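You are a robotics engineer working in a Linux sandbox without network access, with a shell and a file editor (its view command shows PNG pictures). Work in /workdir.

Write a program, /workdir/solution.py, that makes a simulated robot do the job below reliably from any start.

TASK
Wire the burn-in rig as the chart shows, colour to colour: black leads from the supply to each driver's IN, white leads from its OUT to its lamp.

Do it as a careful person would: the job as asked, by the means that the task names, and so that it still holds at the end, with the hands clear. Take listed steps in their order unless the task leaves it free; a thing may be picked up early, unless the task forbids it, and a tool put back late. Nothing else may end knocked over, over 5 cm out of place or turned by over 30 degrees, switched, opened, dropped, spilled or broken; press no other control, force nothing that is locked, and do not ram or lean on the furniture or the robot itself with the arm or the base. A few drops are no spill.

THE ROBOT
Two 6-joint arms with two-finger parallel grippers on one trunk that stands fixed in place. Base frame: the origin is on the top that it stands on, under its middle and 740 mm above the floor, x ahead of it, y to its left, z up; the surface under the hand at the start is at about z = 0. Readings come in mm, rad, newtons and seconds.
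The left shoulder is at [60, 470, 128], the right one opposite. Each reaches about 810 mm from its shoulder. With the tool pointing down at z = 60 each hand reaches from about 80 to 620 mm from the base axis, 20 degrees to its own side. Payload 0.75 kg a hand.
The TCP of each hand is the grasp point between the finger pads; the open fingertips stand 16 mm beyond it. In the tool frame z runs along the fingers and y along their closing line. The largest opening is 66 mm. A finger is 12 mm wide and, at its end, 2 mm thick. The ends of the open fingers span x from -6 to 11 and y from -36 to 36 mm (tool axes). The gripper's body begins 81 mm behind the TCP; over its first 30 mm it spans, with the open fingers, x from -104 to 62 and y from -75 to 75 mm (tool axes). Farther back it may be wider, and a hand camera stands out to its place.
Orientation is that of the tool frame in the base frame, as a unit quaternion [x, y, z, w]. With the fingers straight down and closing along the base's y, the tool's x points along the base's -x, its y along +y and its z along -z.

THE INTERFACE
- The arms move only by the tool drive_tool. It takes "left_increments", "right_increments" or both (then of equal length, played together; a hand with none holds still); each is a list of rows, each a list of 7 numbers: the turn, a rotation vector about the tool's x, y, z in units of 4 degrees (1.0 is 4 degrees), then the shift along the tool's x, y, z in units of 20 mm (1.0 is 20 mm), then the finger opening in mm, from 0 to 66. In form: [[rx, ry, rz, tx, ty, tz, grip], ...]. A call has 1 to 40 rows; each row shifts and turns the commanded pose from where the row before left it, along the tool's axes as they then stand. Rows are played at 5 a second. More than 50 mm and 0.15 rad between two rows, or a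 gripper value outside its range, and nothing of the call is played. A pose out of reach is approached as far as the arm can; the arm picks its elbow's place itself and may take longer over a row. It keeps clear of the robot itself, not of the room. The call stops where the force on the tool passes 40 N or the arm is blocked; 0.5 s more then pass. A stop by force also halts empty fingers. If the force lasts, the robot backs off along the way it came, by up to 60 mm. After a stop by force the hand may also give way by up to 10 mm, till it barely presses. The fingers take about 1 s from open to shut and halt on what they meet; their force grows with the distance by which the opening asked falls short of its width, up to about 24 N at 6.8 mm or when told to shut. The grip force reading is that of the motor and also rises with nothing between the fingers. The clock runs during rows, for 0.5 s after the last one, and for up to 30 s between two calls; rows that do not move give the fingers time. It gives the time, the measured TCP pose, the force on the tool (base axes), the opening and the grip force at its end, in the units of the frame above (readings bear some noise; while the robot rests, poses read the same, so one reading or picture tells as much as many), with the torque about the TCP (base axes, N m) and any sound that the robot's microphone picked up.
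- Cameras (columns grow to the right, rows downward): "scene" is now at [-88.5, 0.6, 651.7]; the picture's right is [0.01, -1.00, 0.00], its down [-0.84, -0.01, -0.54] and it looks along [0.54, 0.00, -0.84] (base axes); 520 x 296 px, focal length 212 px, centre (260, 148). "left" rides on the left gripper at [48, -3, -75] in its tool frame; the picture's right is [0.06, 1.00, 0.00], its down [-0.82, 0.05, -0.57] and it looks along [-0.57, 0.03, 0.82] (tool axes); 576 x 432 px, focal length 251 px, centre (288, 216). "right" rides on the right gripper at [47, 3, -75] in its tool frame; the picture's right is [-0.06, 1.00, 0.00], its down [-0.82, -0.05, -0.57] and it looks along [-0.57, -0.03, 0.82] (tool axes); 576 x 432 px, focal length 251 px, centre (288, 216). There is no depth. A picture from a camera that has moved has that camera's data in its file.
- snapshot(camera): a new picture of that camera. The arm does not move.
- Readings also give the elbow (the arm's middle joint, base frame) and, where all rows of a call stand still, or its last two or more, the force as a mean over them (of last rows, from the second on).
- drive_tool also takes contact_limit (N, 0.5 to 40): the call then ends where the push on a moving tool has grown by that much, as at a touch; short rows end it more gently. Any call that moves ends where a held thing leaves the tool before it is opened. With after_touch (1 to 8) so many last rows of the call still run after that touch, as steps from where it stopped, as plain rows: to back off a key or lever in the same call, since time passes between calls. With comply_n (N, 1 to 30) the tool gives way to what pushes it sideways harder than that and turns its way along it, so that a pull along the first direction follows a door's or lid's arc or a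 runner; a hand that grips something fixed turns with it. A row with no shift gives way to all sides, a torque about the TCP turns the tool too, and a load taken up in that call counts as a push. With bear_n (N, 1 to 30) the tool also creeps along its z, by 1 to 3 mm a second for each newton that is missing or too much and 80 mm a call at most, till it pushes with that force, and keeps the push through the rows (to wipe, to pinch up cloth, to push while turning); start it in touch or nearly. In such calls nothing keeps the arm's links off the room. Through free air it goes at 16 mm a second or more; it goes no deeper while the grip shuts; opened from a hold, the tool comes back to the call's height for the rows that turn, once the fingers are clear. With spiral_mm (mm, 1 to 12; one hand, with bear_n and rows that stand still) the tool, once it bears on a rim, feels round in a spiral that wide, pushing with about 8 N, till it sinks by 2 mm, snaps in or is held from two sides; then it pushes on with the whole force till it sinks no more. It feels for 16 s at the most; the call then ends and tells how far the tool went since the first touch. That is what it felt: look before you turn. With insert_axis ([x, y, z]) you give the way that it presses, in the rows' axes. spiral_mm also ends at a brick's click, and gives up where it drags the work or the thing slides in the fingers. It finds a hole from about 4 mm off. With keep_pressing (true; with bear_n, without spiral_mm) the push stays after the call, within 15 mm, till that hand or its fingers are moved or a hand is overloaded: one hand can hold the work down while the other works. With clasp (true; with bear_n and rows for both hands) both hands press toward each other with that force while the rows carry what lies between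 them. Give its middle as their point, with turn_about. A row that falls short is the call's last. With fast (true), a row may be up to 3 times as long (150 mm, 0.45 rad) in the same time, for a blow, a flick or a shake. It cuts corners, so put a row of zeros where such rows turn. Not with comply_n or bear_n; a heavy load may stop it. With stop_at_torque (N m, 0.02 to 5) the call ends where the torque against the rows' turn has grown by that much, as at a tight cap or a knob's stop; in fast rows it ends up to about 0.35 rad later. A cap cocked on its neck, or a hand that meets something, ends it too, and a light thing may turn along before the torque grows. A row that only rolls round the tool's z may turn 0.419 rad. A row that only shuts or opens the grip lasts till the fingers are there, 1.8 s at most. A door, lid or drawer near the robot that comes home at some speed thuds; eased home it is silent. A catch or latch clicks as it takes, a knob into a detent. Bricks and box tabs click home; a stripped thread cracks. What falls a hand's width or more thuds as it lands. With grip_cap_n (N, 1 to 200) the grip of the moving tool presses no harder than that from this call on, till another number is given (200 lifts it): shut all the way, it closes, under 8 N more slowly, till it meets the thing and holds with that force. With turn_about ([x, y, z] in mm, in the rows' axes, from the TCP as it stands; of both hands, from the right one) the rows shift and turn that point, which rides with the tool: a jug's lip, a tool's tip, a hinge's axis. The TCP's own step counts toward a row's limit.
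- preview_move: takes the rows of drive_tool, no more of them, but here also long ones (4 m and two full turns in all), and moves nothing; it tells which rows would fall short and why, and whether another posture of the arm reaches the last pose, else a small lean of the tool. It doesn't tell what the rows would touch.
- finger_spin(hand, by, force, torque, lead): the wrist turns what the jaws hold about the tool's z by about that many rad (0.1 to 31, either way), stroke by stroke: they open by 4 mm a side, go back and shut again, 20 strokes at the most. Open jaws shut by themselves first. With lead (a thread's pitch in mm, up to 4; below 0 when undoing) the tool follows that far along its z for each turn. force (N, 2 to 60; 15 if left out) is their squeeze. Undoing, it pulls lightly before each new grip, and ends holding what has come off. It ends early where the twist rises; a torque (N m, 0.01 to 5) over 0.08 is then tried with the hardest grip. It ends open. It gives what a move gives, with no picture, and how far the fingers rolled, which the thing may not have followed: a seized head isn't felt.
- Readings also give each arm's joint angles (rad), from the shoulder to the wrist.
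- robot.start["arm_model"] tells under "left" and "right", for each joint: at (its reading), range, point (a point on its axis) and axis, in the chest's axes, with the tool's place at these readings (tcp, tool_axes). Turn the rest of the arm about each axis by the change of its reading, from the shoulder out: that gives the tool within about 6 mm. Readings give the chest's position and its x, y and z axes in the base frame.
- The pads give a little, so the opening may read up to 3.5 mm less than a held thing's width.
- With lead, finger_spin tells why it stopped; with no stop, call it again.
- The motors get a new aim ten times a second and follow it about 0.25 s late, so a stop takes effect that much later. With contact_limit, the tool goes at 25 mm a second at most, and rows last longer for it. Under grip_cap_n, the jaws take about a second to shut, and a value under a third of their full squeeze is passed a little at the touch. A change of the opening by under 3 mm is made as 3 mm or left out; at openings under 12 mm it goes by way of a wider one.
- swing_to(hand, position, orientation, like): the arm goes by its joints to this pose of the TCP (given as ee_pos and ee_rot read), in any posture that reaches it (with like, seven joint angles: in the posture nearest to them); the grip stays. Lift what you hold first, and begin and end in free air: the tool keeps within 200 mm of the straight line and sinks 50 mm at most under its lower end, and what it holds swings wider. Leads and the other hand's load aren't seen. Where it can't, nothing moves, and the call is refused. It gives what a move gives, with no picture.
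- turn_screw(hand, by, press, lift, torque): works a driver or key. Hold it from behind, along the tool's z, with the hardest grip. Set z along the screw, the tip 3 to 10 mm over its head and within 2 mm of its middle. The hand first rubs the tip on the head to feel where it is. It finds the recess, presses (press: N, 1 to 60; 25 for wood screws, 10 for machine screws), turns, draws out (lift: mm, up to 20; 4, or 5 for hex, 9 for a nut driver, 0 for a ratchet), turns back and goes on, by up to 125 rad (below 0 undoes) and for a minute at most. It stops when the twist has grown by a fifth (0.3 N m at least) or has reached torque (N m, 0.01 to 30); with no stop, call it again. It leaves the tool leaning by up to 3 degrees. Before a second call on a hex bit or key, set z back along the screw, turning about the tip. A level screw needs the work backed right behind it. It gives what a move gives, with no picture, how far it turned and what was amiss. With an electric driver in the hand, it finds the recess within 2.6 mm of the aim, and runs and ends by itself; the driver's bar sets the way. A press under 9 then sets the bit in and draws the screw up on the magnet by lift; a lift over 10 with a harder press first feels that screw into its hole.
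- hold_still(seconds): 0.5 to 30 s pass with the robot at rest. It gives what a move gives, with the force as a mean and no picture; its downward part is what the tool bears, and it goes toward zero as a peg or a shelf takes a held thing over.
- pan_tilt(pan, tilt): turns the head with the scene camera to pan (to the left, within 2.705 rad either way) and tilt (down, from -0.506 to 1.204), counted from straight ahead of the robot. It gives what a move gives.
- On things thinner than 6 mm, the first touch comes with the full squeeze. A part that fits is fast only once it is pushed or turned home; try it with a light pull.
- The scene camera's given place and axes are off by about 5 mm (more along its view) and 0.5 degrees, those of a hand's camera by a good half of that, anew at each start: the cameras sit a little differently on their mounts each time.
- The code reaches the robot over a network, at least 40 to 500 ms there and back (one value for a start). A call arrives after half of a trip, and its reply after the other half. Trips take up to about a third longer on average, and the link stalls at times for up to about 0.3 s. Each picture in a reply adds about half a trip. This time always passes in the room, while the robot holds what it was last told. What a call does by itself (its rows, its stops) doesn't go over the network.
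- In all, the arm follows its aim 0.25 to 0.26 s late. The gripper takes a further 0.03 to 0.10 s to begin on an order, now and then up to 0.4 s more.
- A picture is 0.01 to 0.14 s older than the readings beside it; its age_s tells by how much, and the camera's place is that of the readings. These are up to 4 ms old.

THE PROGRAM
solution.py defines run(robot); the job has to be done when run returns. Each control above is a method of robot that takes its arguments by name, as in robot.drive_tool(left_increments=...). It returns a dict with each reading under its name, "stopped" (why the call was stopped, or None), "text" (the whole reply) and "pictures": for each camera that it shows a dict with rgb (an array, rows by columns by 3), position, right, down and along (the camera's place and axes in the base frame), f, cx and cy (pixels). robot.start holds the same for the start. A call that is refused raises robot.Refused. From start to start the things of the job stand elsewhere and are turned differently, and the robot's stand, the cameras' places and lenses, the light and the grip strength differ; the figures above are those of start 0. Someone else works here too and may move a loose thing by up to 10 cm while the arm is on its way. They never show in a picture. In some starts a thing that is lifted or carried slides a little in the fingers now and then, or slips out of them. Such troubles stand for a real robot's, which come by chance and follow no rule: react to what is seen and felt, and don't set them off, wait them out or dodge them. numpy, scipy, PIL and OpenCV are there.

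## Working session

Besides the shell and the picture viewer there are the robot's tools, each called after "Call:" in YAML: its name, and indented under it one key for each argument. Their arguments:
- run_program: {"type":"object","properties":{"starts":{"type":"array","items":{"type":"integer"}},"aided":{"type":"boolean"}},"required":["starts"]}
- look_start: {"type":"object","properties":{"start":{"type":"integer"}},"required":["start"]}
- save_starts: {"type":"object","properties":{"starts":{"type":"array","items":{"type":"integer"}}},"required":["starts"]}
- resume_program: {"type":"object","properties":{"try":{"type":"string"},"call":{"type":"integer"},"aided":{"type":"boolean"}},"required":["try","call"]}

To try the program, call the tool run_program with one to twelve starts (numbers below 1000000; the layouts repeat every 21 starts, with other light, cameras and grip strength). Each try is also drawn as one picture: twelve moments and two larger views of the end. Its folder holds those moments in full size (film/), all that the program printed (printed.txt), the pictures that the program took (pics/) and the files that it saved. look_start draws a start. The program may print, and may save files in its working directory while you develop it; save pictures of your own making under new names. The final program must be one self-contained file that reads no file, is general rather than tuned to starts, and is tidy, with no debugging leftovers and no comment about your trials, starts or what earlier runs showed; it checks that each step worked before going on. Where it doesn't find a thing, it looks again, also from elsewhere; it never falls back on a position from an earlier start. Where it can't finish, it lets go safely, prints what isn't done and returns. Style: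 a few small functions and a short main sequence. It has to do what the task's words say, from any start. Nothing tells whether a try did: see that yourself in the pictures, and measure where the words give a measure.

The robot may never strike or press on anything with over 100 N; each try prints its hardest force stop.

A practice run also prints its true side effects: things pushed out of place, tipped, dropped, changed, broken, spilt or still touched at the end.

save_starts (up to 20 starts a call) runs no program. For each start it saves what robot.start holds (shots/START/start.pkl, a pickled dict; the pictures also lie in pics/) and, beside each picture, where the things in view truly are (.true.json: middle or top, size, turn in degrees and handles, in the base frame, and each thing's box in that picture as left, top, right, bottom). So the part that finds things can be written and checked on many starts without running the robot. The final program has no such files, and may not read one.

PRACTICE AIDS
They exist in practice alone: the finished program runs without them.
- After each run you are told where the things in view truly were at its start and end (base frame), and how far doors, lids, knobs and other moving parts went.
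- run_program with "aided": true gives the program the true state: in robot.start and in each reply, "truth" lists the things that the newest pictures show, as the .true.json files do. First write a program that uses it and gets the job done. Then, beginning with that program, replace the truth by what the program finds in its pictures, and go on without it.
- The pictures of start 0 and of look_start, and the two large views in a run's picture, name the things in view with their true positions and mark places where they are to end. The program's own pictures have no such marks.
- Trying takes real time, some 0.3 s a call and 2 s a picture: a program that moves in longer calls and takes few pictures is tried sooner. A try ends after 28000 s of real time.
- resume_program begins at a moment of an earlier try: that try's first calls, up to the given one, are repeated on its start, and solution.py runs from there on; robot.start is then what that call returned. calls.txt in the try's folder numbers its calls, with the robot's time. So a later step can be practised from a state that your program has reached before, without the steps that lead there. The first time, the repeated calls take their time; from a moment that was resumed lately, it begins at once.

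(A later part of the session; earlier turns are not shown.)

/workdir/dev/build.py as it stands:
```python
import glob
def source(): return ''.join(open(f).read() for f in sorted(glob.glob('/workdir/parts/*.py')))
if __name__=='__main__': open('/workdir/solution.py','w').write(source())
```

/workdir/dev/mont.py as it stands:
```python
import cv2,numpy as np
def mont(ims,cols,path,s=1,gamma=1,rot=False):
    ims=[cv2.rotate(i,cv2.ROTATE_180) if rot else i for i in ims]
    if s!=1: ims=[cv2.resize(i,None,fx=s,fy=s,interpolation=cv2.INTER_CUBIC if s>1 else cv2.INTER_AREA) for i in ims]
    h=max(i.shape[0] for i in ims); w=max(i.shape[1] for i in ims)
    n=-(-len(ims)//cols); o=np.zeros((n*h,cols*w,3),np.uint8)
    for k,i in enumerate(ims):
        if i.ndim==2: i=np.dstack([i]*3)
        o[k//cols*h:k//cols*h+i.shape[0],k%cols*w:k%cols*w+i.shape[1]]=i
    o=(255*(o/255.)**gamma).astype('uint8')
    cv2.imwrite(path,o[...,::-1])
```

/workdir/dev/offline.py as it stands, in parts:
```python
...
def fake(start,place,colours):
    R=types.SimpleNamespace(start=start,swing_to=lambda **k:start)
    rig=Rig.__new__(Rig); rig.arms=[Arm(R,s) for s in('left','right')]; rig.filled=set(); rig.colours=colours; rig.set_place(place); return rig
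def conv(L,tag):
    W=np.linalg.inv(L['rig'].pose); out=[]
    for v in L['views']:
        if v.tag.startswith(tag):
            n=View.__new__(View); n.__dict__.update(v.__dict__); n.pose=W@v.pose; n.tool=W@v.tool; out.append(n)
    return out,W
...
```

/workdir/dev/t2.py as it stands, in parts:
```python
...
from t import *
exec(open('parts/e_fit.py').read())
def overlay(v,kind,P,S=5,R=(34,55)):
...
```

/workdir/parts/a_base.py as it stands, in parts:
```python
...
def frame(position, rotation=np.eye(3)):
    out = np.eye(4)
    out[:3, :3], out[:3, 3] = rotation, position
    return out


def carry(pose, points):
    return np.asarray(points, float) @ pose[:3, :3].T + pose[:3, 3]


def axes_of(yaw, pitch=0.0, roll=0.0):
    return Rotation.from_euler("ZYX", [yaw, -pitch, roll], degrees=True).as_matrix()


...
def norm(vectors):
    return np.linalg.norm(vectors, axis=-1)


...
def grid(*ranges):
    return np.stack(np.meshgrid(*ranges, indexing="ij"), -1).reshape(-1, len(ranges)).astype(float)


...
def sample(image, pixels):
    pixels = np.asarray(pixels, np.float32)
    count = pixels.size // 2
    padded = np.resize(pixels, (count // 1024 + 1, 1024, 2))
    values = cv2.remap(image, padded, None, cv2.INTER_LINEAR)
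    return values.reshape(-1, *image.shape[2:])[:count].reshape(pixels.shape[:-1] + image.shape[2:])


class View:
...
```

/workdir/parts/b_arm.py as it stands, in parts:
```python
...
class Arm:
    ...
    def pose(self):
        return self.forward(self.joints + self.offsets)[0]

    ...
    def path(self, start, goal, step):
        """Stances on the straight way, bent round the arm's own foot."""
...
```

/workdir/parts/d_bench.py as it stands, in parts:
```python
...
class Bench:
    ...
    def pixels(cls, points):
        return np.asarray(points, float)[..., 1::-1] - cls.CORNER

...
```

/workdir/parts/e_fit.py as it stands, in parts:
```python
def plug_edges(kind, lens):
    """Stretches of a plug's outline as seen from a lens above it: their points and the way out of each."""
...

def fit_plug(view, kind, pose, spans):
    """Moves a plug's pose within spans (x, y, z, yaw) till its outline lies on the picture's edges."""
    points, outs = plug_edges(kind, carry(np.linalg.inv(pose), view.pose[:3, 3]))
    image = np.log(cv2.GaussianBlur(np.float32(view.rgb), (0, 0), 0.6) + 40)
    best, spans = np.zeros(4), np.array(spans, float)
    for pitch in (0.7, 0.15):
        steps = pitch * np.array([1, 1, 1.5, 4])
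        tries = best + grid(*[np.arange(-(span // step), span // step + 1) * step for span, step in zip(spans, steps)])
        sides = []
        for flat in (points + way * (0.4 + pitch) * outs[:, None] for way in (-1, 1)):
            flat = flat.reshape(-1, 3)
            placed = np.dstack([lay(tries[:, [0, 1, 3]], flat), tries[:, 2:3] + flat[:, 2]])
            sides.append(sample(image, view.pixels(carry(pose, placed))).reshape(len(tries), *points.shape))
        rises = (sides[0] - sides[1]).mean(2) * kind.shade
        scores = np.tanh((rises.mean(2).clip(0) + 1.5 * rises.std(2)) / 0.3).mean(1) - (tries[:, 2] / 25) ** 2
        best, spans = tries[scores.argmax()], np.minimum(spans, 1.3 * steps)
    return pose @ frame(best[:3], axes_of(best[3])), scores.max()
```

```bash
cd /workdir; cut -c1-170 runs/017_start3/detail.txt
```

```text
== cycle 1 filled 0 t 40.2 call 46 real 31
  leads black 8 []
  leads white 8 []
  job l black plug [-41.7 -22.  -69.2] lean 12.0 -> 21 [-75  21   0   0]
   close [-2.1  0.8 -3. ]
   held 12.8 off [-3.5 -1.8  1.1 -0.3 -0.2 -0.3]
   in hand [-1.3 -0.1 11.5] gap 12.8
   hole [ 0.  -0.1 -0.3]
   felt 2.4
   press True 7.8 [-19.3, 8.4, -1.4]
== cycle 2 filled 1 t 183.7 call 125 real 81
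  leads black 8 []
  leads white 8 []
  job r black plug [-102.7  -41.5   88.1] lean 0.0 -> -63 [-75 -63   0   0]
   close [-0.2 -3.2 -0.5]
   held 12.8 off [ 2.6 -0.3  0.8 -0.1  0.  -0.3]
   in hand [ 0.3  1.4 11.5] gap 12.8
   hole [0.  0.5 0.5]
   felt 2.0
   press False 2.6 [-22.2, -12.9, 0.5]
   learnt [3.4 1.6 7.9]
   in hand [1.9 2.  4.3] gap 12.8
   hole [ 0.   0.3 -0.1]
   felt -3.3
   press False -3.4 [-10.4, 4.9, -2.4]
   learnt [-1.2  1.9  7.7]
   in hand [-5.8  1.4  7.7] gap 12.8
   hole [ 0.   0.4 -0.1]
   felt 4.3
   press False 4.4 [-22.6, 3.0, -0.8]
  TROUBLE in seat : the plug does not go into the yellow supply's socket for the black lead
== cycle 3 filled 1 t 203.5 call 241 real 152
  leads black 8 []
  leads white 8 []
  job r black plug [-102.8  -35.5   66. ] lean 0.0 -> -63 [-75 -63   0   0]
   close [-1.6 -1.9  4.5]
   held 12.8 off [ 4.8 -1.4  1.  -0.8  0.2 -0.3]
   in hand [ 0.4  1.2 11.5] gap 12.8
   hole [ 0.   0.3 -0.2]
   felt 1.2
   press False 2.8 [-23.2, -14.6, -3.1]
   learnt [3.3 1.4 8.2]
   in hand [2.1 1.9 4.1] gap 12.8
   hole [ 0.   0.3 -0.1]
   felt -3.0
   press False -2.9 [-23.1, -9.6, -2.0]
   learnt [-0.8  1.7  7.2]
   in hand [-3.8  2.8  7.2] gap 12.8
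   hole [ 0.   0.2 -0.3]
   felt 2.6
   press False 2.8 [-16.9, -7.0, 4.2]
   learnt [-1.   2.9  4.3]
  TROUBLE in seat : the plug does not go into the yellow supply's socket for the black lead
== cycle 4 filled 1 t 361.5 call 365 real 228
  leads black 7 [21]
  leads white 8 []
  job l black plug [-135.1  276.8   99.4] lean 0.0 -> 207 [-75 207   0   0]
   close [ 1.4 -2.1 -0.4]
   held 12.8 off [ 0.8 -0.2 -0.3 -0.1  0.4 -0.1]
   in hand [-0.6  0.1 11.5] gap 12.8
   hole [ 0.  -0.2  0.2]
   felt 2.5
   press True 8.1 [-15.2, 2.0, -1.4]
== cycle 5 filled 2 t 598.0 call 425 real 269
  leads black 8 []
  leads white 8 []
  job r black plug [-101.5  -33.4   58.1] lean 0.0 -> -63 [-75 -63   0   0]
   close [-2.6 -3.2  1.8]
   held 12.8 off [-0.1 -2.6  1.   0.1 -0.6 -0.2]
   in hand [-0.7  1.2 11.5] gap 12.8
   hole [0.  0.1 0. ]
   felt 0.8
   press False 2.2 [-13.8, -2.2, -0.2]
   learnt [1.5 1.4 9.1]
   in hand [-2.2  1.1 13.1] gap 12.8
   hole [ 0.   0.1 -0. ]
   felt 2.3
   press True 9.2 [-15.6, 1.4, -0.6]
== cycle 6 filled 3 t 617.9 call 525 real 329
  leads black 7 [-63]
  leads white 8 []
  job r black plug [-112.1 -319.   -84.4] lean 0.0 -> -117 [ -75 -117    0    0]
   close [ 0.5  0.4 -0.6]
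   held 12.8 off [ 1.2 -0.4  0.5 -0.1  0.2  0.4]
   in hand [0.6 1.2 6.4] gap 12.8
   hole [ 0.  -0.1  0.3]
   felt -2.2
   press False -2.1 [-19.3, -7.3, -4.0]
   learnt [-1.5  1.1  8.6]
   in hand [-1.   1.1 12. ] gap 12.8
   hole [ 0.   0.2 -0. ]
   felt 1.2
   press False 1.7 [-17.0, -5.8, -2.1]
   learnt [0.9 1.2 9.9]
   in hand [1.1 2.1 4.6] gap 12.8
   hole [ 0.   0.1 -0.2]
   felt -2.3
   press False -2.3 [-6.3, 9.2, -2.3]
   learnt [-1.2  2.   6.9]
  TROUBLE in seat : the plug does not go into the yellow driver's socket for the black lead
== cycle 7 filled 3 t 755.0 call 641 real 411
  leads black 7 [-63]
  leads white 8 []
  job r black plug [-106.2 -315.3  -86.3] lean 0.0 -> -117 [ -75 -117    0    0]
   close [ 0.7  1.7 -2.4]
   held 12.8 off [ 2.   0.6  0.7  0.1 -0.4  0.5]
   in hand [-1.7  1.2 11.5] gap 12.8
   hole [ 0.  -0.   0.2]
   felt 1.0
   press True 7.8 [-19.1, -6.3, -5.5]
== cycle 8 filled 4 t 924.1 call 699 real 454
  leads black 7 []
  leads white 8 []
  job l black plug [-27.2 416.3  73.2] lean -24.0 -> 117 [-75 117   0   0]
   close [-0.8 -2.5  5. ]
  TROUBLE in drive : the left arm stopped: stopped in row 1 (left hand): the force on the tool passed its limit at 49 N (the readings are from after the stop); the comman
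== cycle 9 filled 4 t 1066.2 call 749 real 481
  leads black 4 []
  leads white 8 []
  job l black plug [-28.9 416.1  73.2] lean -24.0 -> 117 [-75 117   0   0]
   close [-0.6 -1.9  4.2]
   held 15.4 off [ 1.7  0.3  0.9  0.2  0.1 -0. ]
  TROUBLE in check_hold : the left hand holds 15.4 mm and not 14
== cycle 10 filled 4 t 1134.9 call 797 real 507
  leads black 7 []
  leads white 8 []
  job l black plug [-118.2  120.6 -122.9] lean 0.0 -> 63 [-75  63   0   0]
   close None
  job r black plug [ -38.3 -403.1  -83.1] lean 12.0 -> -21 [-75 -21   0  15]
   close [ 0.2  0.2 -2.7]
  TROUBLE in drive : the right arm stopped: stopped in row 1 (right hand): the force on the tool passed its limit at 48 N (the readings are from after the stop); the comm
== cycle 11 filled 4 t 1185.6 call 851 real 534
  leads black 4 []
  leads white 8 []
  job l black plug [-118.1  120.7 -123.1] lean 0.0 -> 63 [-75  63   0   0]
   close None
  job l black plug [-28.  416.   73.3] lean -24.0 -> 117 [-75 117   0   0]
   close [-0.4 -2.1  5.3]
   held 15.4 off [ 0.7  0.2  1.2  0.1 -0.2 -0.2]
  TROUBLE in check_hold : the left hand holds 15.4 mm and not 14
== cycle 12 filled 4 t 1295.7 call 904 real 565
  leads black 4 []
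  leads white 8 []
  job l black plug [-27.6 416.4  73.8] lean -24.0 -> 117 [-75 117   0   0]
   close [-0.3 -2.2  4.7]
  TROUBLE in drive : the left arm stopped: stopped in row 1 (left hand): the force on the tool passed its limit at 40 N (the readings are from after the stop); the comman
== cycle 13 filled 4 t 1362.3 call 952 real 590
  leads black 4 []
  leads white 8 []
  job l black plug [-118.2  120.7 -122.8] lean 0.0 -> 63 [-75  63   0   0]
   close None
  job r black plug [ -39.4 -402.5  -82.4] lean 12.0 -> -21 [-75 -21   0  15]
   close [ 0.2  0.1 -3.4]
  TROUBLE in drive : the right arm stopped: stopped in row 1 (right hand): the force on the tool passed its limit at 40 N (the readings are from after the stop); the comm
end real 620
```

```bash
cd /workdir; cat > dev/benches.py <<'EOF'
import sys,glob; sys.path.insert(0,'/workdir/dev')
from mont import *
r=sys.argv[1]; fs=[f'runs/{r}/bench%02d.png'%int(k) for k in sys.argv[2:]] or sorted(glob.glob(f'runs/{r}/bench*.png'))
ims=[cv2.imread(f)[:,60:-60,::-1] for f in fs]
n=len(ims); mont(ims,1 if n<=2 else 2 if n<=8 else 3,'dev/m0.png',1 if n<=2 else 0.62 if n<=8 else 0.45)
EOF
python3 dev/benches.py 017_start3 2 4 5 6 8 9; awk '/cycle 2 /,/learnt/' runs/017_start3/fine.txt | grep -v ' sweep \| park ' | cut -c1-150; awk '/cycle 8 /,/cycle 9/' runs/017_start3/fine.txt | grep -v ' sweep \| park ' | cut -c1-150
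```

```text
== cycle 2 filled 1 t 183.7 call 125 real 81
  leads black 8 []
  leads white 8 []
  job r black plug [-102.7  -41.5   88.1] lean 0.0 -> -63 [-75 -63   0   0]
     229.2 look_closely r [-104.9  -43.7   94.5   88.3   -0.5    0.1] 66.1 [-7.3, -13.3, -2.4]  
   close [-0.2 -3.2 -0.5]
     231.1 take_hold r [-104.   -47.5   82.7   87.5   -0.6    0.4] 24.4 [8.9, 14.9, 0.1]  
     232.7 take_hold r [-103.9  -48.3   30.1   87.8   -0.2    0.1] 24.4 [2.1, 2.2, 3.4]  
     233.7 take_hold r [-105.   -49.    30.3   87.5   -0.5    0.4] 24.4 [-4.8, -7.6, -2.3]  
     235.0 take_hold r [-102.2  -47.5   33.3   87.7   -0.4   -0.3] 24.4 [-4.5, -8.0, -2.9]  
     236.0 take_hold r [-103.8  -45.1   33.    87.7    0.3    0.1] 24.4 [2.9, 6.0, -1.9]  
     237.0 take_hold r [-102.6  -47.5   31.9   87.6   -0.1   -0.1] 24.4 [7.0, 12.1, -1.3]  
     238.1 take_hold r [-103.4  -47.5   34.4   87.5   -0.2    0. ] 24.4 [-5.4, -9.7, -1.9]  
     239.1 take_hold r [-102.8  -45.3   33.4   88.1    0.5   -0. ] 24.4 [-0.4, -0.8, 1.2]  
     240.1 take_hold r [-103.   -47.7   33.5   87.4   -0.2    0. ] 24.4 [-3.0, -6.4, -0.6]  
     241.7 take_hold r [-102.7  -47.    18.5   87.3   -0.1   -0. ] 24.4 [0.7, -0.1, 9.3]  
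     243.7 take_hold r [-100.5  -47.1   18.5   87.5    0.    -0.3] 12.8 [5.8, 6.3, 9.6]  
   held 12.8 off [ 2.6 -0.3  0.8 -0.1  0.  -0.3]
     247.9 do r [-76.7 -63.   64.4  -0.2  -0.5  -0.1] 12.8 [8.6, 13.8, -0.8]  
     249.5 seat r [-40.4 -65.7  46.1   0.2   0.   -0.4] 12.8 [-10.7, -13.9, -1.4]  
     250.5 seat r [-41.7 -65.   46.2  -0.3  -0.4  -0.4] 12.8 [-7.8, -11.9, -1.0]  
     251.5 seat r [-39.6 -63.1  47.1   0.2   0.2   0.1] 12.8 [-7.4, -10.7, -1.4]  
   in hand [ 0.3  1.4 11.5] gap 12.8
   hole [0.  0.5 0.5]
     254.1 feel r [-24.6 -65.2  46.8   0.1  -0.3  -0.1] 12.8 [-11.5, -14.3, -2.1]  
     255.1 feel r [-24.6 -64.6  46.6   0.    0.1  -0.3] 12.8 [-10.1, -13.0, -2.0]  
     256.1 feel r [-24.7 -64.1  48.3   0.1  -0.1  -0.1] 12.8 [-7.7, -9.3, -2.8]  
     257.1 feel r [-24.5 -63.5  48.7  -0.4  -0.    0.1] 12.8 [0.8, 2.8, 5.2]  
     258.1 feel r [-24.5 -63.5  48.7  -0.3  -0.    0.1] 12.8 [-3.6, -4.3, 2.7]  
     259.1 feel r [-24.5 -63.6  48.7  -0.   -0.    0.1] 12.8 [-2.9, -0.8, 3.4]  
     260.1 feel r [-24.5 -63.6  48.7   0.1  -0.    0. ] 12.8 [1.0, 2.4, 6.0]  
     261.1 feel r [-24.5 -63.6  48.7   0.1  -0.    0. ] 12.8 [-5.9, -7.7, 2.6]  
     262.1 feel r [-24.5 -63.6  48.7   0.1  -0.    0. ] 12.8 [2.4, 4.2, 6.5]  
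     263.1 feel r [-22.1 -63.6  48.8   0.2  -0.3  -0.1] 12.8 [-16.6, -15.5, 1.1]  
     266.7 feel r [-20.2 -63.5  49.   -0.2   0.3   0. ] 12.8 [3.8, 12.3, 2.7]  
   felt 2.0
     267.9 press r [-20.  -63.7  49.    0.    0.1   0.2] 12.8 [-18.4, -15.3, 2.4]  
     269.1 press r [-19.5 -63.6  49.    0.3  -0.    0. ] 12.8 [-22.2, -12.9, 0.5]  
   press False 2.6 [-22.2, -12.9, 0.5]
   learnt [3.4 1.6 7.9]
== cycle 8 filled 4 t 924.1 call 699 real 454
  leads black 7 []
  leads white 8 []
  job l black plug [-27.2 416.3  73.2] lean -24.0 -> 117 [-75 117   0   0]
     1042.4 look_closely l [-28.1 416.3  98.7  73.4  -0.    0.2] 66.1 [-7.6, -0.8, -0.2]  
   close [-0.8 -2.5  5. ]
     1044.3 take_hold l [-34.9 413.4  93.9  78.    0.2 -24.6] 24.4 [8.4, -0.6, 1.0]  
     1045.9 take_hold l [-36.2 413.   36.   78.3   0.2 -24.1] 24.4 [1.9, 1.5, 4.2]  
     1046.9 take_hold l [-37.  413.5  34.4  78.2   0.1 -23.7] 24.4 [-5.0, -1.4, -1.1]  
     1047.9 take_hold l [-35.2 413.4  35.8  78.2   0.1 -23.9] 24.4 [-6.4, 0.5, 0.4]  
     1049.8 take_hold l [-33.9 413.   21.8  77.8  -0.2 -24.5] 24.4 [-2.2, 0.4, 13.1]  
     1050.8 take_hold l [-34.  413.   21.7  77.9  -0.1 -24.3] 24.1 [-5.7, 2.1, 13.0]  
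     1051.8 take_hold l [-33.8 412.8  21.7  78.1  -0.2 -24.6] 24.9 [-7.9, 3.0, 21.9]  
     1052.8 take_hold l [-34.  412.9  21.6  78.2   0.3 -24.2] 24.4 [-12.8, 0.1, 14.2]  
     1053.8 take_hold l [-33.9 413.   21.5  78.4   0.3 -24.2] 24.4 [-8.0, 0.1, 20.0]  
     1054.8 take_hold l [-33.8 413.   21.5  78.4  -0.3 -24.4] 24.9 [-12.7, 0.2, 21.2]  
     1055.8 take_hold l [-33.9 413.   21.4  78.4  -0.1 -24.3] 24.4 [-14.0, 2.8, 24.3]  
     1056.8 take_hold l [-33.8 413.   21.3  78.3  -0.1 -24.4] 24.6 [-11.8, 1.4, 31.8]  
     1057.8 take_hold l [-33.9 412.9  21.3  78.3  -0.1 -24.4] 24.4 [-13.2, 2.3, 31.3]  
     1058.6 take_hold l [-33.9 413.1  21.2  78.5   0.1 -24.4] 20.9 [3.9, -1.5, 2.3]  stopped in row 1 (left hand): the force on the tool passed its li
  TROUBLE in drive : the left arm stopped: stopped in row 1 (left hand): the force on the tool passed its limit at 49 N (the readings are from after t
     1060.6 let_go l [-32.8 413.2  22.   78.6   0.1 -24.6] 24.4 [-1.4, 0.1, -0.7]  
     1062.2 let_go l [-40.7 413.7  97.3  78.1   0.2 -24.3] 24.9 [-0.6, -0.1, -7.2]  
     1066.2 anchor l [-165.2  369.9  301.    -0.7    0.     0.4] 66.1 [1.2, -0.2, 2.8]  
== cycle 9 filled 4 t 1066.2 call 749 real 481
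```

View /workdir/dev/m0.png

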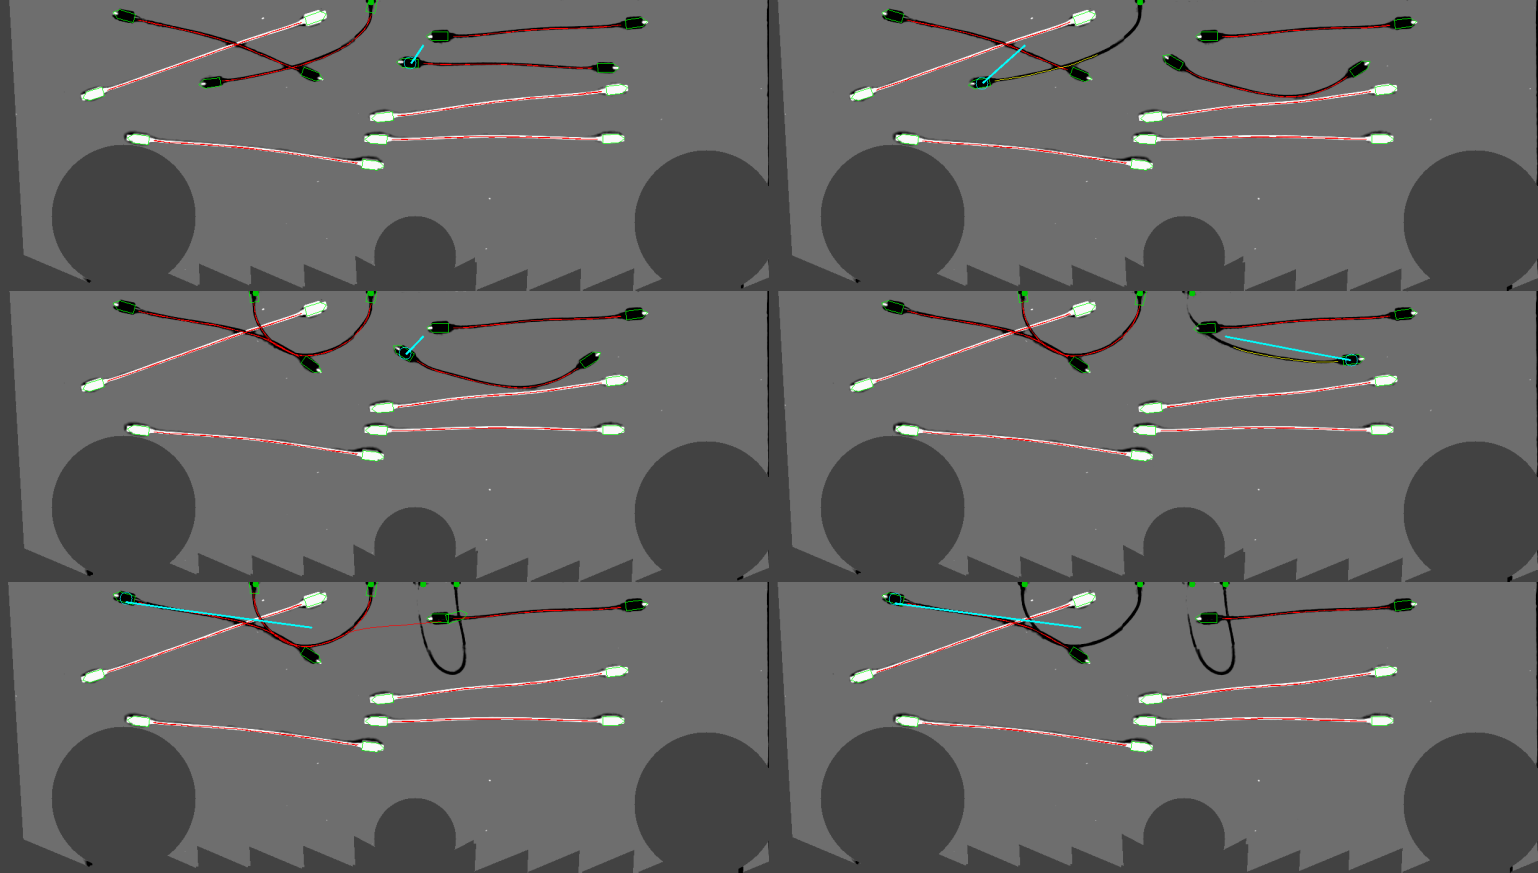

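```bash
cd /workdir; cat >> dev/offline.py <<'EOF'
EOF
cat > dev/lg.py <<'EOF'
import sys; sys.path.insert(0,'/workdir/dev')
from offline import *
def load(r):
    L=pickle.load(open(f'/workdir/runs/{r}/log.pkl','rb')); V=[]
    for d in L['views']:
        v=View.__new__(View); v.__dict__.update(d); V.append(v)
    rig=fake(L['start'],L['place'],L['colours'])
    for a,p in zip(rig.arms,L['par']): a.offsets,a.mount_error=p
    return L,V,rig
def overlay(v,kind,P,S=4,R=(34,64),c=None):
    c=v.pixels(P[:3,3] if c is None else c).astype(int); o=c-R
    im=cv2.resize(cv2.getRectSubPix(v.rgb,(2*R[0],2*R[1]),(c[0]-.5,c[1]-.5)),None,fx=S,fy=S,interpolation=cv2.INTER_CUBIC)
    im=(255*(im/255.)**.6).astype('uint8')
    pts=plug_edges(kind,carry(np.linalg.inv(P),v.pose[:3,3]))[0]
    for p in (v.pixels(carry(P,pts.reshape(-1,3)))-o+.5)*S-.5: cv2.circle(im,tuple(np.round(p).astype(int).tolist()),1,(255,0,0),-1)
    for p in (v.pixels(carry(P,[[kind.tip,0,0]]))-o+.5)*S-.5: cv2.circle(im,tuple(np.round(p).astype(int).tolist()),2,(0,0,255),-1)
    return im[::-1,::-1]
def true_plug(v,rig,near):
    W=rig.arms[0].base
    return min([t for t in v.truth if 'plug' in t['name']],key=lambda t:norm(carry(W,t['centre'])-near))
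EOF
cat > dev/t5.py <<'EOF'
from lg import *
L,V,rig=load('017_start3'); ims=[]
for v in V:
    if v.tag in('seat',):
        t=true_plug(v,rig,v.tool[:3,3]); G=v.tool@frame(HELD,DOWN)
        F,s=fit_plug(v,BLACK,G,(7,2.5,0,0)); F2,s2=fit_plug(v,BLACK,G,(9,2.5,7,0)); I=np.linalg.inv(v.tool)
        print(v.cycle,v.side,v.tool[:3,3],'true',t['centre'],t['yaw'],t['tilt'],carry(I,carry(rig.arms[0].base,t['centre'])),'fit',carry(I,F[:3,3]),round(float(s),2),carry(I,F2[:3,3]),round(float(s2),2))
        ims.append(overlay(v,BLACK,F,c=carry(v.tool,[-4,0,11])))
mont(ims[:14],7,'dev/m0.png')
print(L['place'],L['par'])
EOF
python3 dev/t5.py
```

```text
1 left [-41.2  21.2  47.9] true [382.0, 71.0, 35.0] -90.0 91 [-8.7 -3.  12.9] fit [-1.3 -0.1 11.5] 0.64 [-1.9  0.1 12.6] 0.65
2 right [-39.5 -62.7  47.7] true [383.0, -12.0, 34.0] -90.0 90 [-7.1 -2.2 13.7] fit [ 0.3  1.4 11.5] 0.51 [-1.4  1.3 12.9] 0.56
2 right [-19.  -63.7  49. ] true [403.0, -13.0, 36.0] -90.0 91 [-6.8 -2.4 13. ] fit [-0.6  1.1 11.5] 0.57 [-1.5  1.2 12.9] 0.59
2 right [-35.6 -63.9  43.8] true [387.0, -13.0, 31.0] -90.0 91 [-7.3 -2.  12.8] fit [-0.4  1.1 11.5] 0.55 [-1.7  1.1 13.5] 0.61
2 right [-23.7 -63.8  40.9] true [398.0, -13.0, 27.0] -90.0 91 [-6.5 -2.2 13.9] fit [-0.5  1.1 11.5] 0.54 [-1.8  1.  13.4] 0.59
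2 right [-39.9 -64.7  42. ] true [382.0, -14.0, 29.0] -90.0 91 [-6.6 -2.2 13. ] fit [-0.6  1.1 11.5] 0.62 [-7.3  1.4  9.6] 0.55
3 right [-39.9 -62.9  46.8] true [382.0, -12.0, 34.0] -90.0 90 [-6.6 -2.  12.9] fit [ 0.4  1.2 11.5] 0.56 [-1.5  1.2 13.7] 0.61
3 right [-19.2 -63.7  48.8] true [402.0, -13.0, 36.0] -90.0 91 [-5.9 -2.4 12.8] fit [-0.2  1.1 11.5] 0.5 [-0.8  0.9 12.9] 0.53
3 right [-35.3 -63.9  43.2] true [386.0, -13.0, 30.0] -90.0 91 [-6.1 -2.  13.2] fit [ 0.2  1.2 11.5] 0.5 [-1.4  1.2 13.9] 0.56
3 right [-23.2 -63.2  41.6] true [398.0, -12.0, 28.0] -90.0 91 [-6.  -1.9 13.6] fit [ 0.1  1.1 11.5] 0.53 [-1.2  1.1 13.5] 0.57
3 right [-39.3 -65.5  43. ] true [382.0, -15.0, 30.0] -91.0 91 [-6.1 -2.2 13. ] fit [-0.2  1.2 11.5] 0.59 [-0.8  1.1 12.6] 0.62
3 right [-23.5 -65.7  43.6] true [398.0, -15.0, 30.0] -90.0 91 [-6.2 -2.3 13.6] fit [ 0.1  1.1 11.5] 0.57 [-1.1  0.9 13.2] 0.61
4 left [-40.4 207.6  47.5] true [381.0, 258.0, 35.0] -90.0 90 [-8.7 -2.4 12.5] fit [-0.6  0.1 11.5] 0.66 [-0.8  0.1 11.8] 0.68
5 right [-41.1 -64.5  46.5] true [382.0, -14.0, 33.0] -90.0 90 [-7.8 -2.3 13.5] fit [-0.7  1.2 11.5] 0.56 [-2.8  1.1 14. ] 0.63
5 right [-21.  -63.9  48.9] true [402.0, -13.0, 35.0] -90.0 92 [-7.7 -2.3 14. ] fit [-1.2  1.2 11.5] 0.51 [-2.8  1.3 13.9] 0.57
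5 right [-37.  -65.3  44.9] true [386.0, -14.0, 32.0] -90.0 91 [-7.8 -1.5 12.9] fit [-1.   1.3 11.5] 0.6 [-2.1  1.2 13.2] 0.64
6 right [ -38.6 -117.2   48.7] true [384.0, -66.0, 36.0] -91.0 90 [-6.7 -1.7 12.8] fit [ 0.   1.1 11.5] 0.49 [0.6 1.2 6.4] 0.57
6 right [ -24.  -117.9   41.5] true [398.0, -67.0, 28.0] -90.0 89 [-6.2 -2.2 13.5] fit [ 0.1  1.4 11.5] 0.55 [-2.2  1.3 13.9] 0.61
6 right [ -39.6 -118.6   44.7] true [383.0, -68.0, 32.0] -91.0 89 [-6.8 -2.3 12.7] fit [-0.6  1.1 11.5] 0.57 [-2.2  0.8 13.9] 0.64
6 right [ -21.6 -118.    49.7] true [400.0, -67.0, 36.0] -90.0 90 [-5.8 -2.1 13.8] fit [-0.8  1.3 11.5] 0.53 [-2.2  1.3 13.7] 0.59
6 right [ -37.7 -117.2   46.4] true [385.0, -66.0, 33.0] -90.0 90 [-6.8 -1.7 13.4] fit [-0.1  1.2 11.5] 0.51 [-2.2  0.7 13.9] 0.59
6 right [ -23.6 -118.    39. ] true [398.0, -67.0, 26.0] -90.0 89 [-5.9 -2.  13. ] fit [-0.3  1.2 11.5] 0.58 [-2.   1.2 13.7] 0.63
7 right [ -40.8 -116.7   47.7] true [383.0, -66.0, 34.0] -90.0 90 [-8.  -2.1 13.7] fit [-1.7  1.2 11.5] 0.51 [-3.6  1.  13.7] 0.58
[414.6  53.2   0.5] [(array([ 0., -0.,  0., -0.,  0.,  0.]), array([ 0. , -3.5,  3.8, -0. , -0. , -0. ])), (array([ 0. , -0. ,  0. , -0.1, -0. , -0. ]), array([ 1.7, -5.4,  1.2,  0. , -0. , -0. ]))]
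```

View /workdir/dev/m0.png

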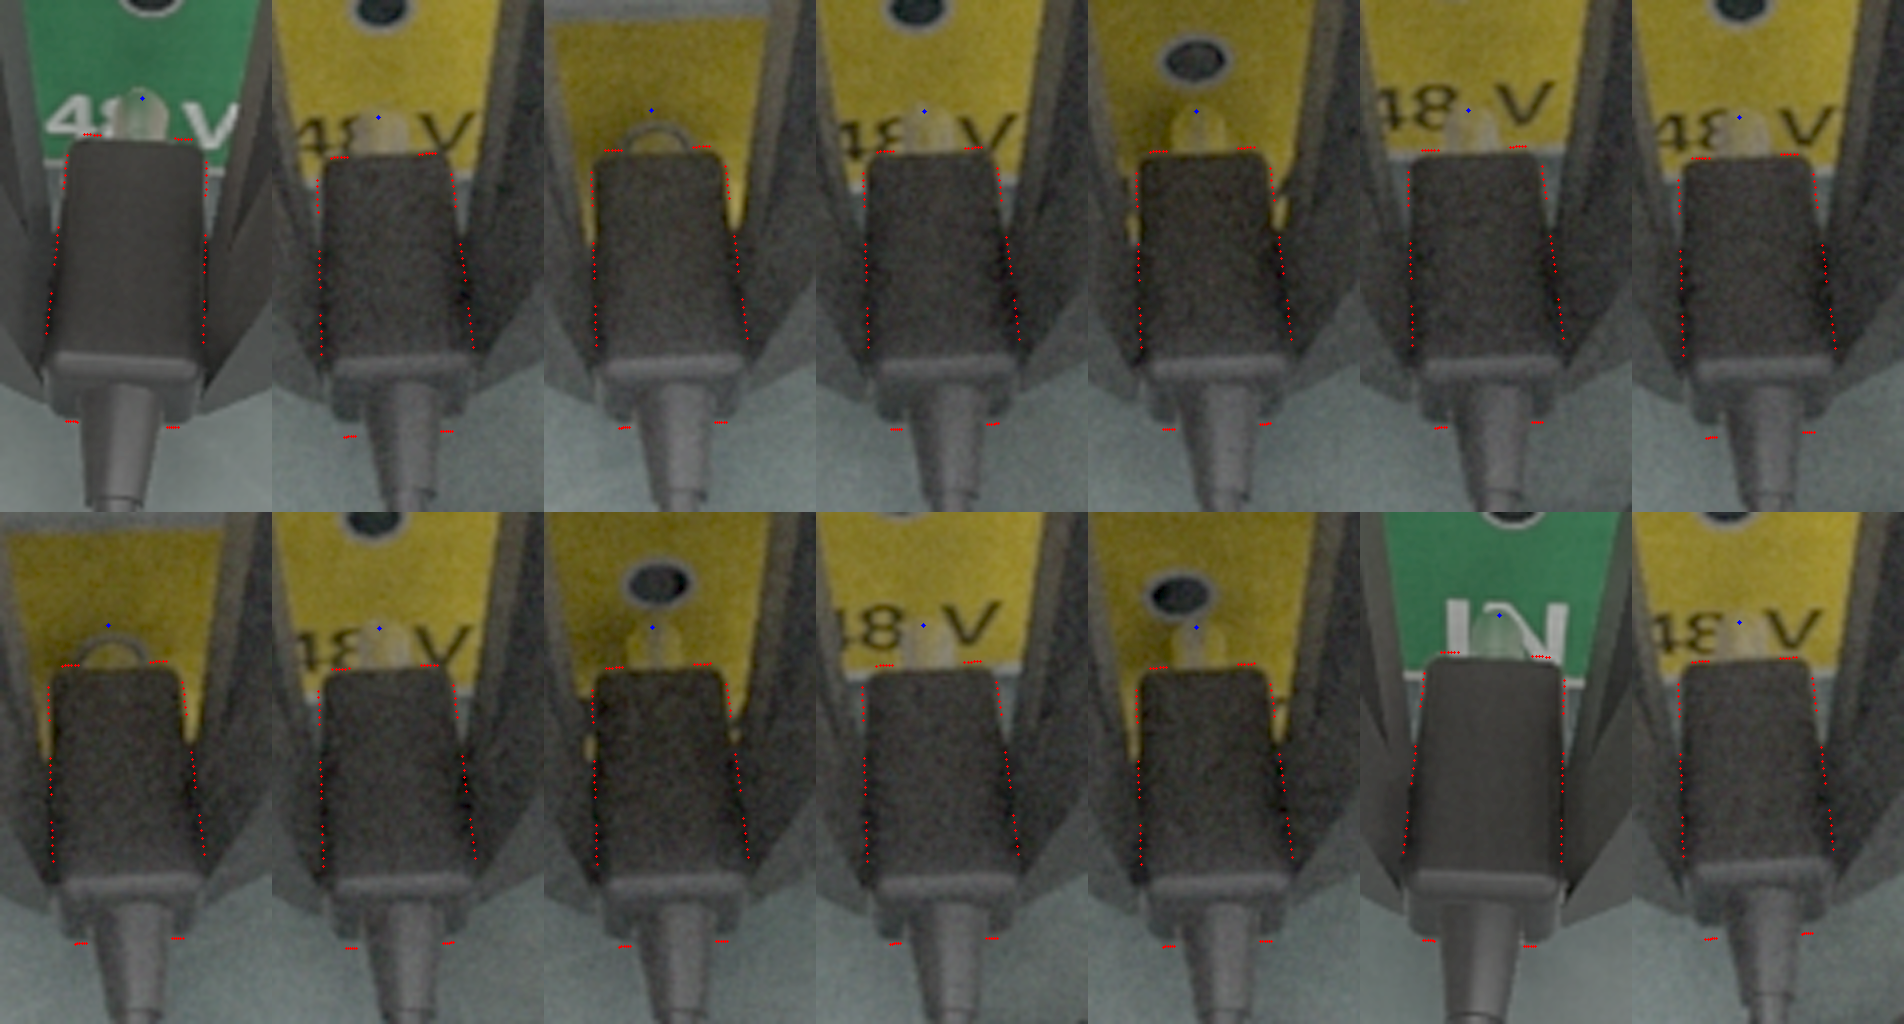

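```bash
cd /workdir; python3 - <<'EOF'
s=open('parts/e_fit.py').read()
b=s.index('def fit_plug')
s=s[:b]+'''def fit_plug(view, kind, pose, spans):
    """Moves a plug's pose within spans (x, y, z, yaw) till its outline lies on the picture's edges."""
    points, outs = plug_edges(kind, carry(np.linalg.inv(pose), view.pose[:3, 3]))
    image = cv2.GaussianBlur(np.float32(view.rgb), (0, 0), 0.7) / np.median(view.rgb)
    best = np.zeros(4)
    for fine in (0.6, 0.15):
        steps = fine * np.array([1, 1, 1.5, 4])
        tries = best + grid(*[np.arange(-(span // step), span // step + 1) * step for span, step in zip(spans, steps)])
        sides = []
        for way in (-1, 1):
            flat = (points + way * (0.25 + fine) * outs[:, None]).reshape(-1, 3)
            placed = np.dstack([lay(tries[:, [0, 1, 3]], flat), tries[:, 2:3] + flat[:, 2]])
            sides.append(sample(image, view.pixels(carry(pose, placed))).reshape(len(tries), *points.shape))
        rises = (sides[0] - sides[1]).mean(2) * kind.shade
        scores = np.log1p((rises.mean(2).clip(0) + rises.std(2)) / 0.1).mean(1)
        scores -= 0.02 * np.log1p(tries[:, 2] ** 2) + 0.04 * np.clip(tries[:, 2] - 2, 0, None)
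        best, spans = tries[scores.argmax()], np.minimum(spans, 1.6 * steps)
    return pose @ frame(best[:3], axes_of(best[3])), scores.max()
'''
open('parts/e_fit.py','w').write(s)
EOF
cat > dev/t6.py <<'EOF'
from lg import *
def cases():
    for r in ('011_start0','012_start1','012_start3'):
        L=pickle.load(open(f'runs/{r}/log.pkl','rb')); V,W=conv(L,'')
        for v in V:
            if v.tag in('front','near','touch'): yield r+'l',v,v.plug,np.sign(L['rig'].place[1])
    for r in sys.argv[1:]:
        L,V,rig=load(r)
        for v in V:
            if v.tag=='seat': yield r+v.side[0],v,true_plug(v,rig,v.tool[:3,3]),np.sign(L['place'][1])
E={}
for r,v,t,sg in cases():
    kind=BLACK if 'round' in t['name'] else WHITE; I=np.linalg.inv(v.tool)
    ax=axes_of(t['yaw']+90,t['tilt']-90)[:,0]; true=carry(I,np.array(t['centre'])-[420,50*sg,0]+ax*kind.tip)
    F,s=fit_plug(v,kind,v.tool@frame([-1,0,12],DOWN),(8,2.5,7,0))
    E.setdefault((r,kind.name),[]).append(np.r_[carry(I,carry(F,[kind.tip,0,0]))-true,true[2],s])
np.set_printoptions(precision=2)
for k,e in E.items(): print(k,len(e),np.mean(e,0),np.std(e,0),np.abs(e).max(0)[:3])
EOF
python3 dev/t6.py 017_start3
```

```text
('011_start0l', 'black') 6 [-0.41  0.36  0.36 11.46  0.9 ] [0.2  0.34 1.01 0.49 0.16] [0.71 0.68 1.65]
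('012_start1l', 'white') 3 [ 0.55  0.59 -0.53 10.73  1.82] [0.23 0.21 0.23 0.37 0.14] [0.8  0.79 0.82]
('012_start3l', 'white') 3 [ 0.45  0.13 -0.89 11.77  1.87] [0.14 0.24 0.85 0.31 0.11] [0.58 0.38 1.98]
('017_start3l', 'black') 2 [ 0.6  -0.08  0.27 12.52  1.25] [0.69 0.35 0.06 0.05 0.12] [1.29 0.43 0.33]
('017_start3r', 'black') 21 [-0.26  0.36  0.33 13.1   1.04] [2.07 0.31 0.98 0.48 0.06] [8.36 0.93 3.7 ]
```

```bash
cd /workdir; python3 - <<'EOF'
s=open('dev/t6.py').read()
s=s.replace("E={}","E={}; ims=[]").replace("np.set_printoptions(precision=2)","""    e=E[r,kind.name][-1]
    if norm(e[:3])>1.8: print(r,e); ims.append(overlay(v,kind,F,c=carry(v.tool,[-4,0,11])))
if ims: mont(ims[:7],7,'dev/m0.png')
np.set_printoptions(precision=2)""")
open('dev/t6.py','w').write(s)
EOF
python3 dev/t6.py 017_start3
```

```text
012_start3l [ 0.5  0.4 -2.  12.2  1.7]
017_start3r [-8.4  0.3  3.7 12.8  1. ]
017_start3r [-4.   0.3 -1.7 13.7  1. ]
('011_start0l', 'black') 6 [-0.41  0.36  0.36 11.46  0.9 ] [0.2  0.34 1.01 0.49 0.16] [0.71 0.68 1.65]
('012_start1l', 'white') 3 [ 0.55  0.59 -0.53 10.73  1.82] [0.23 0.21 0.23 0.37 0.14] [0.8  0.79 0.82]
('012_start3l', 'white') 3 [ 0.45  0.13 -0.89 11.77  1.87] [0.14 0.24 0.85 0.31 0.11] [0.58 0.38 1.98]
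('017_start3l', 'black') 2 [ 0.6  -0.08  0.27 12.52  1.25] [0.69 0.35 0.06 0.05 0.12] [1.29 0.43 0.33]
('017_start3r', 'black') 21 [-0.26  0.36  0.33 13.1   1.04] [2.07 0.31 0.98 0.48 0.06] [8.36 0.93 3.7 ]
```

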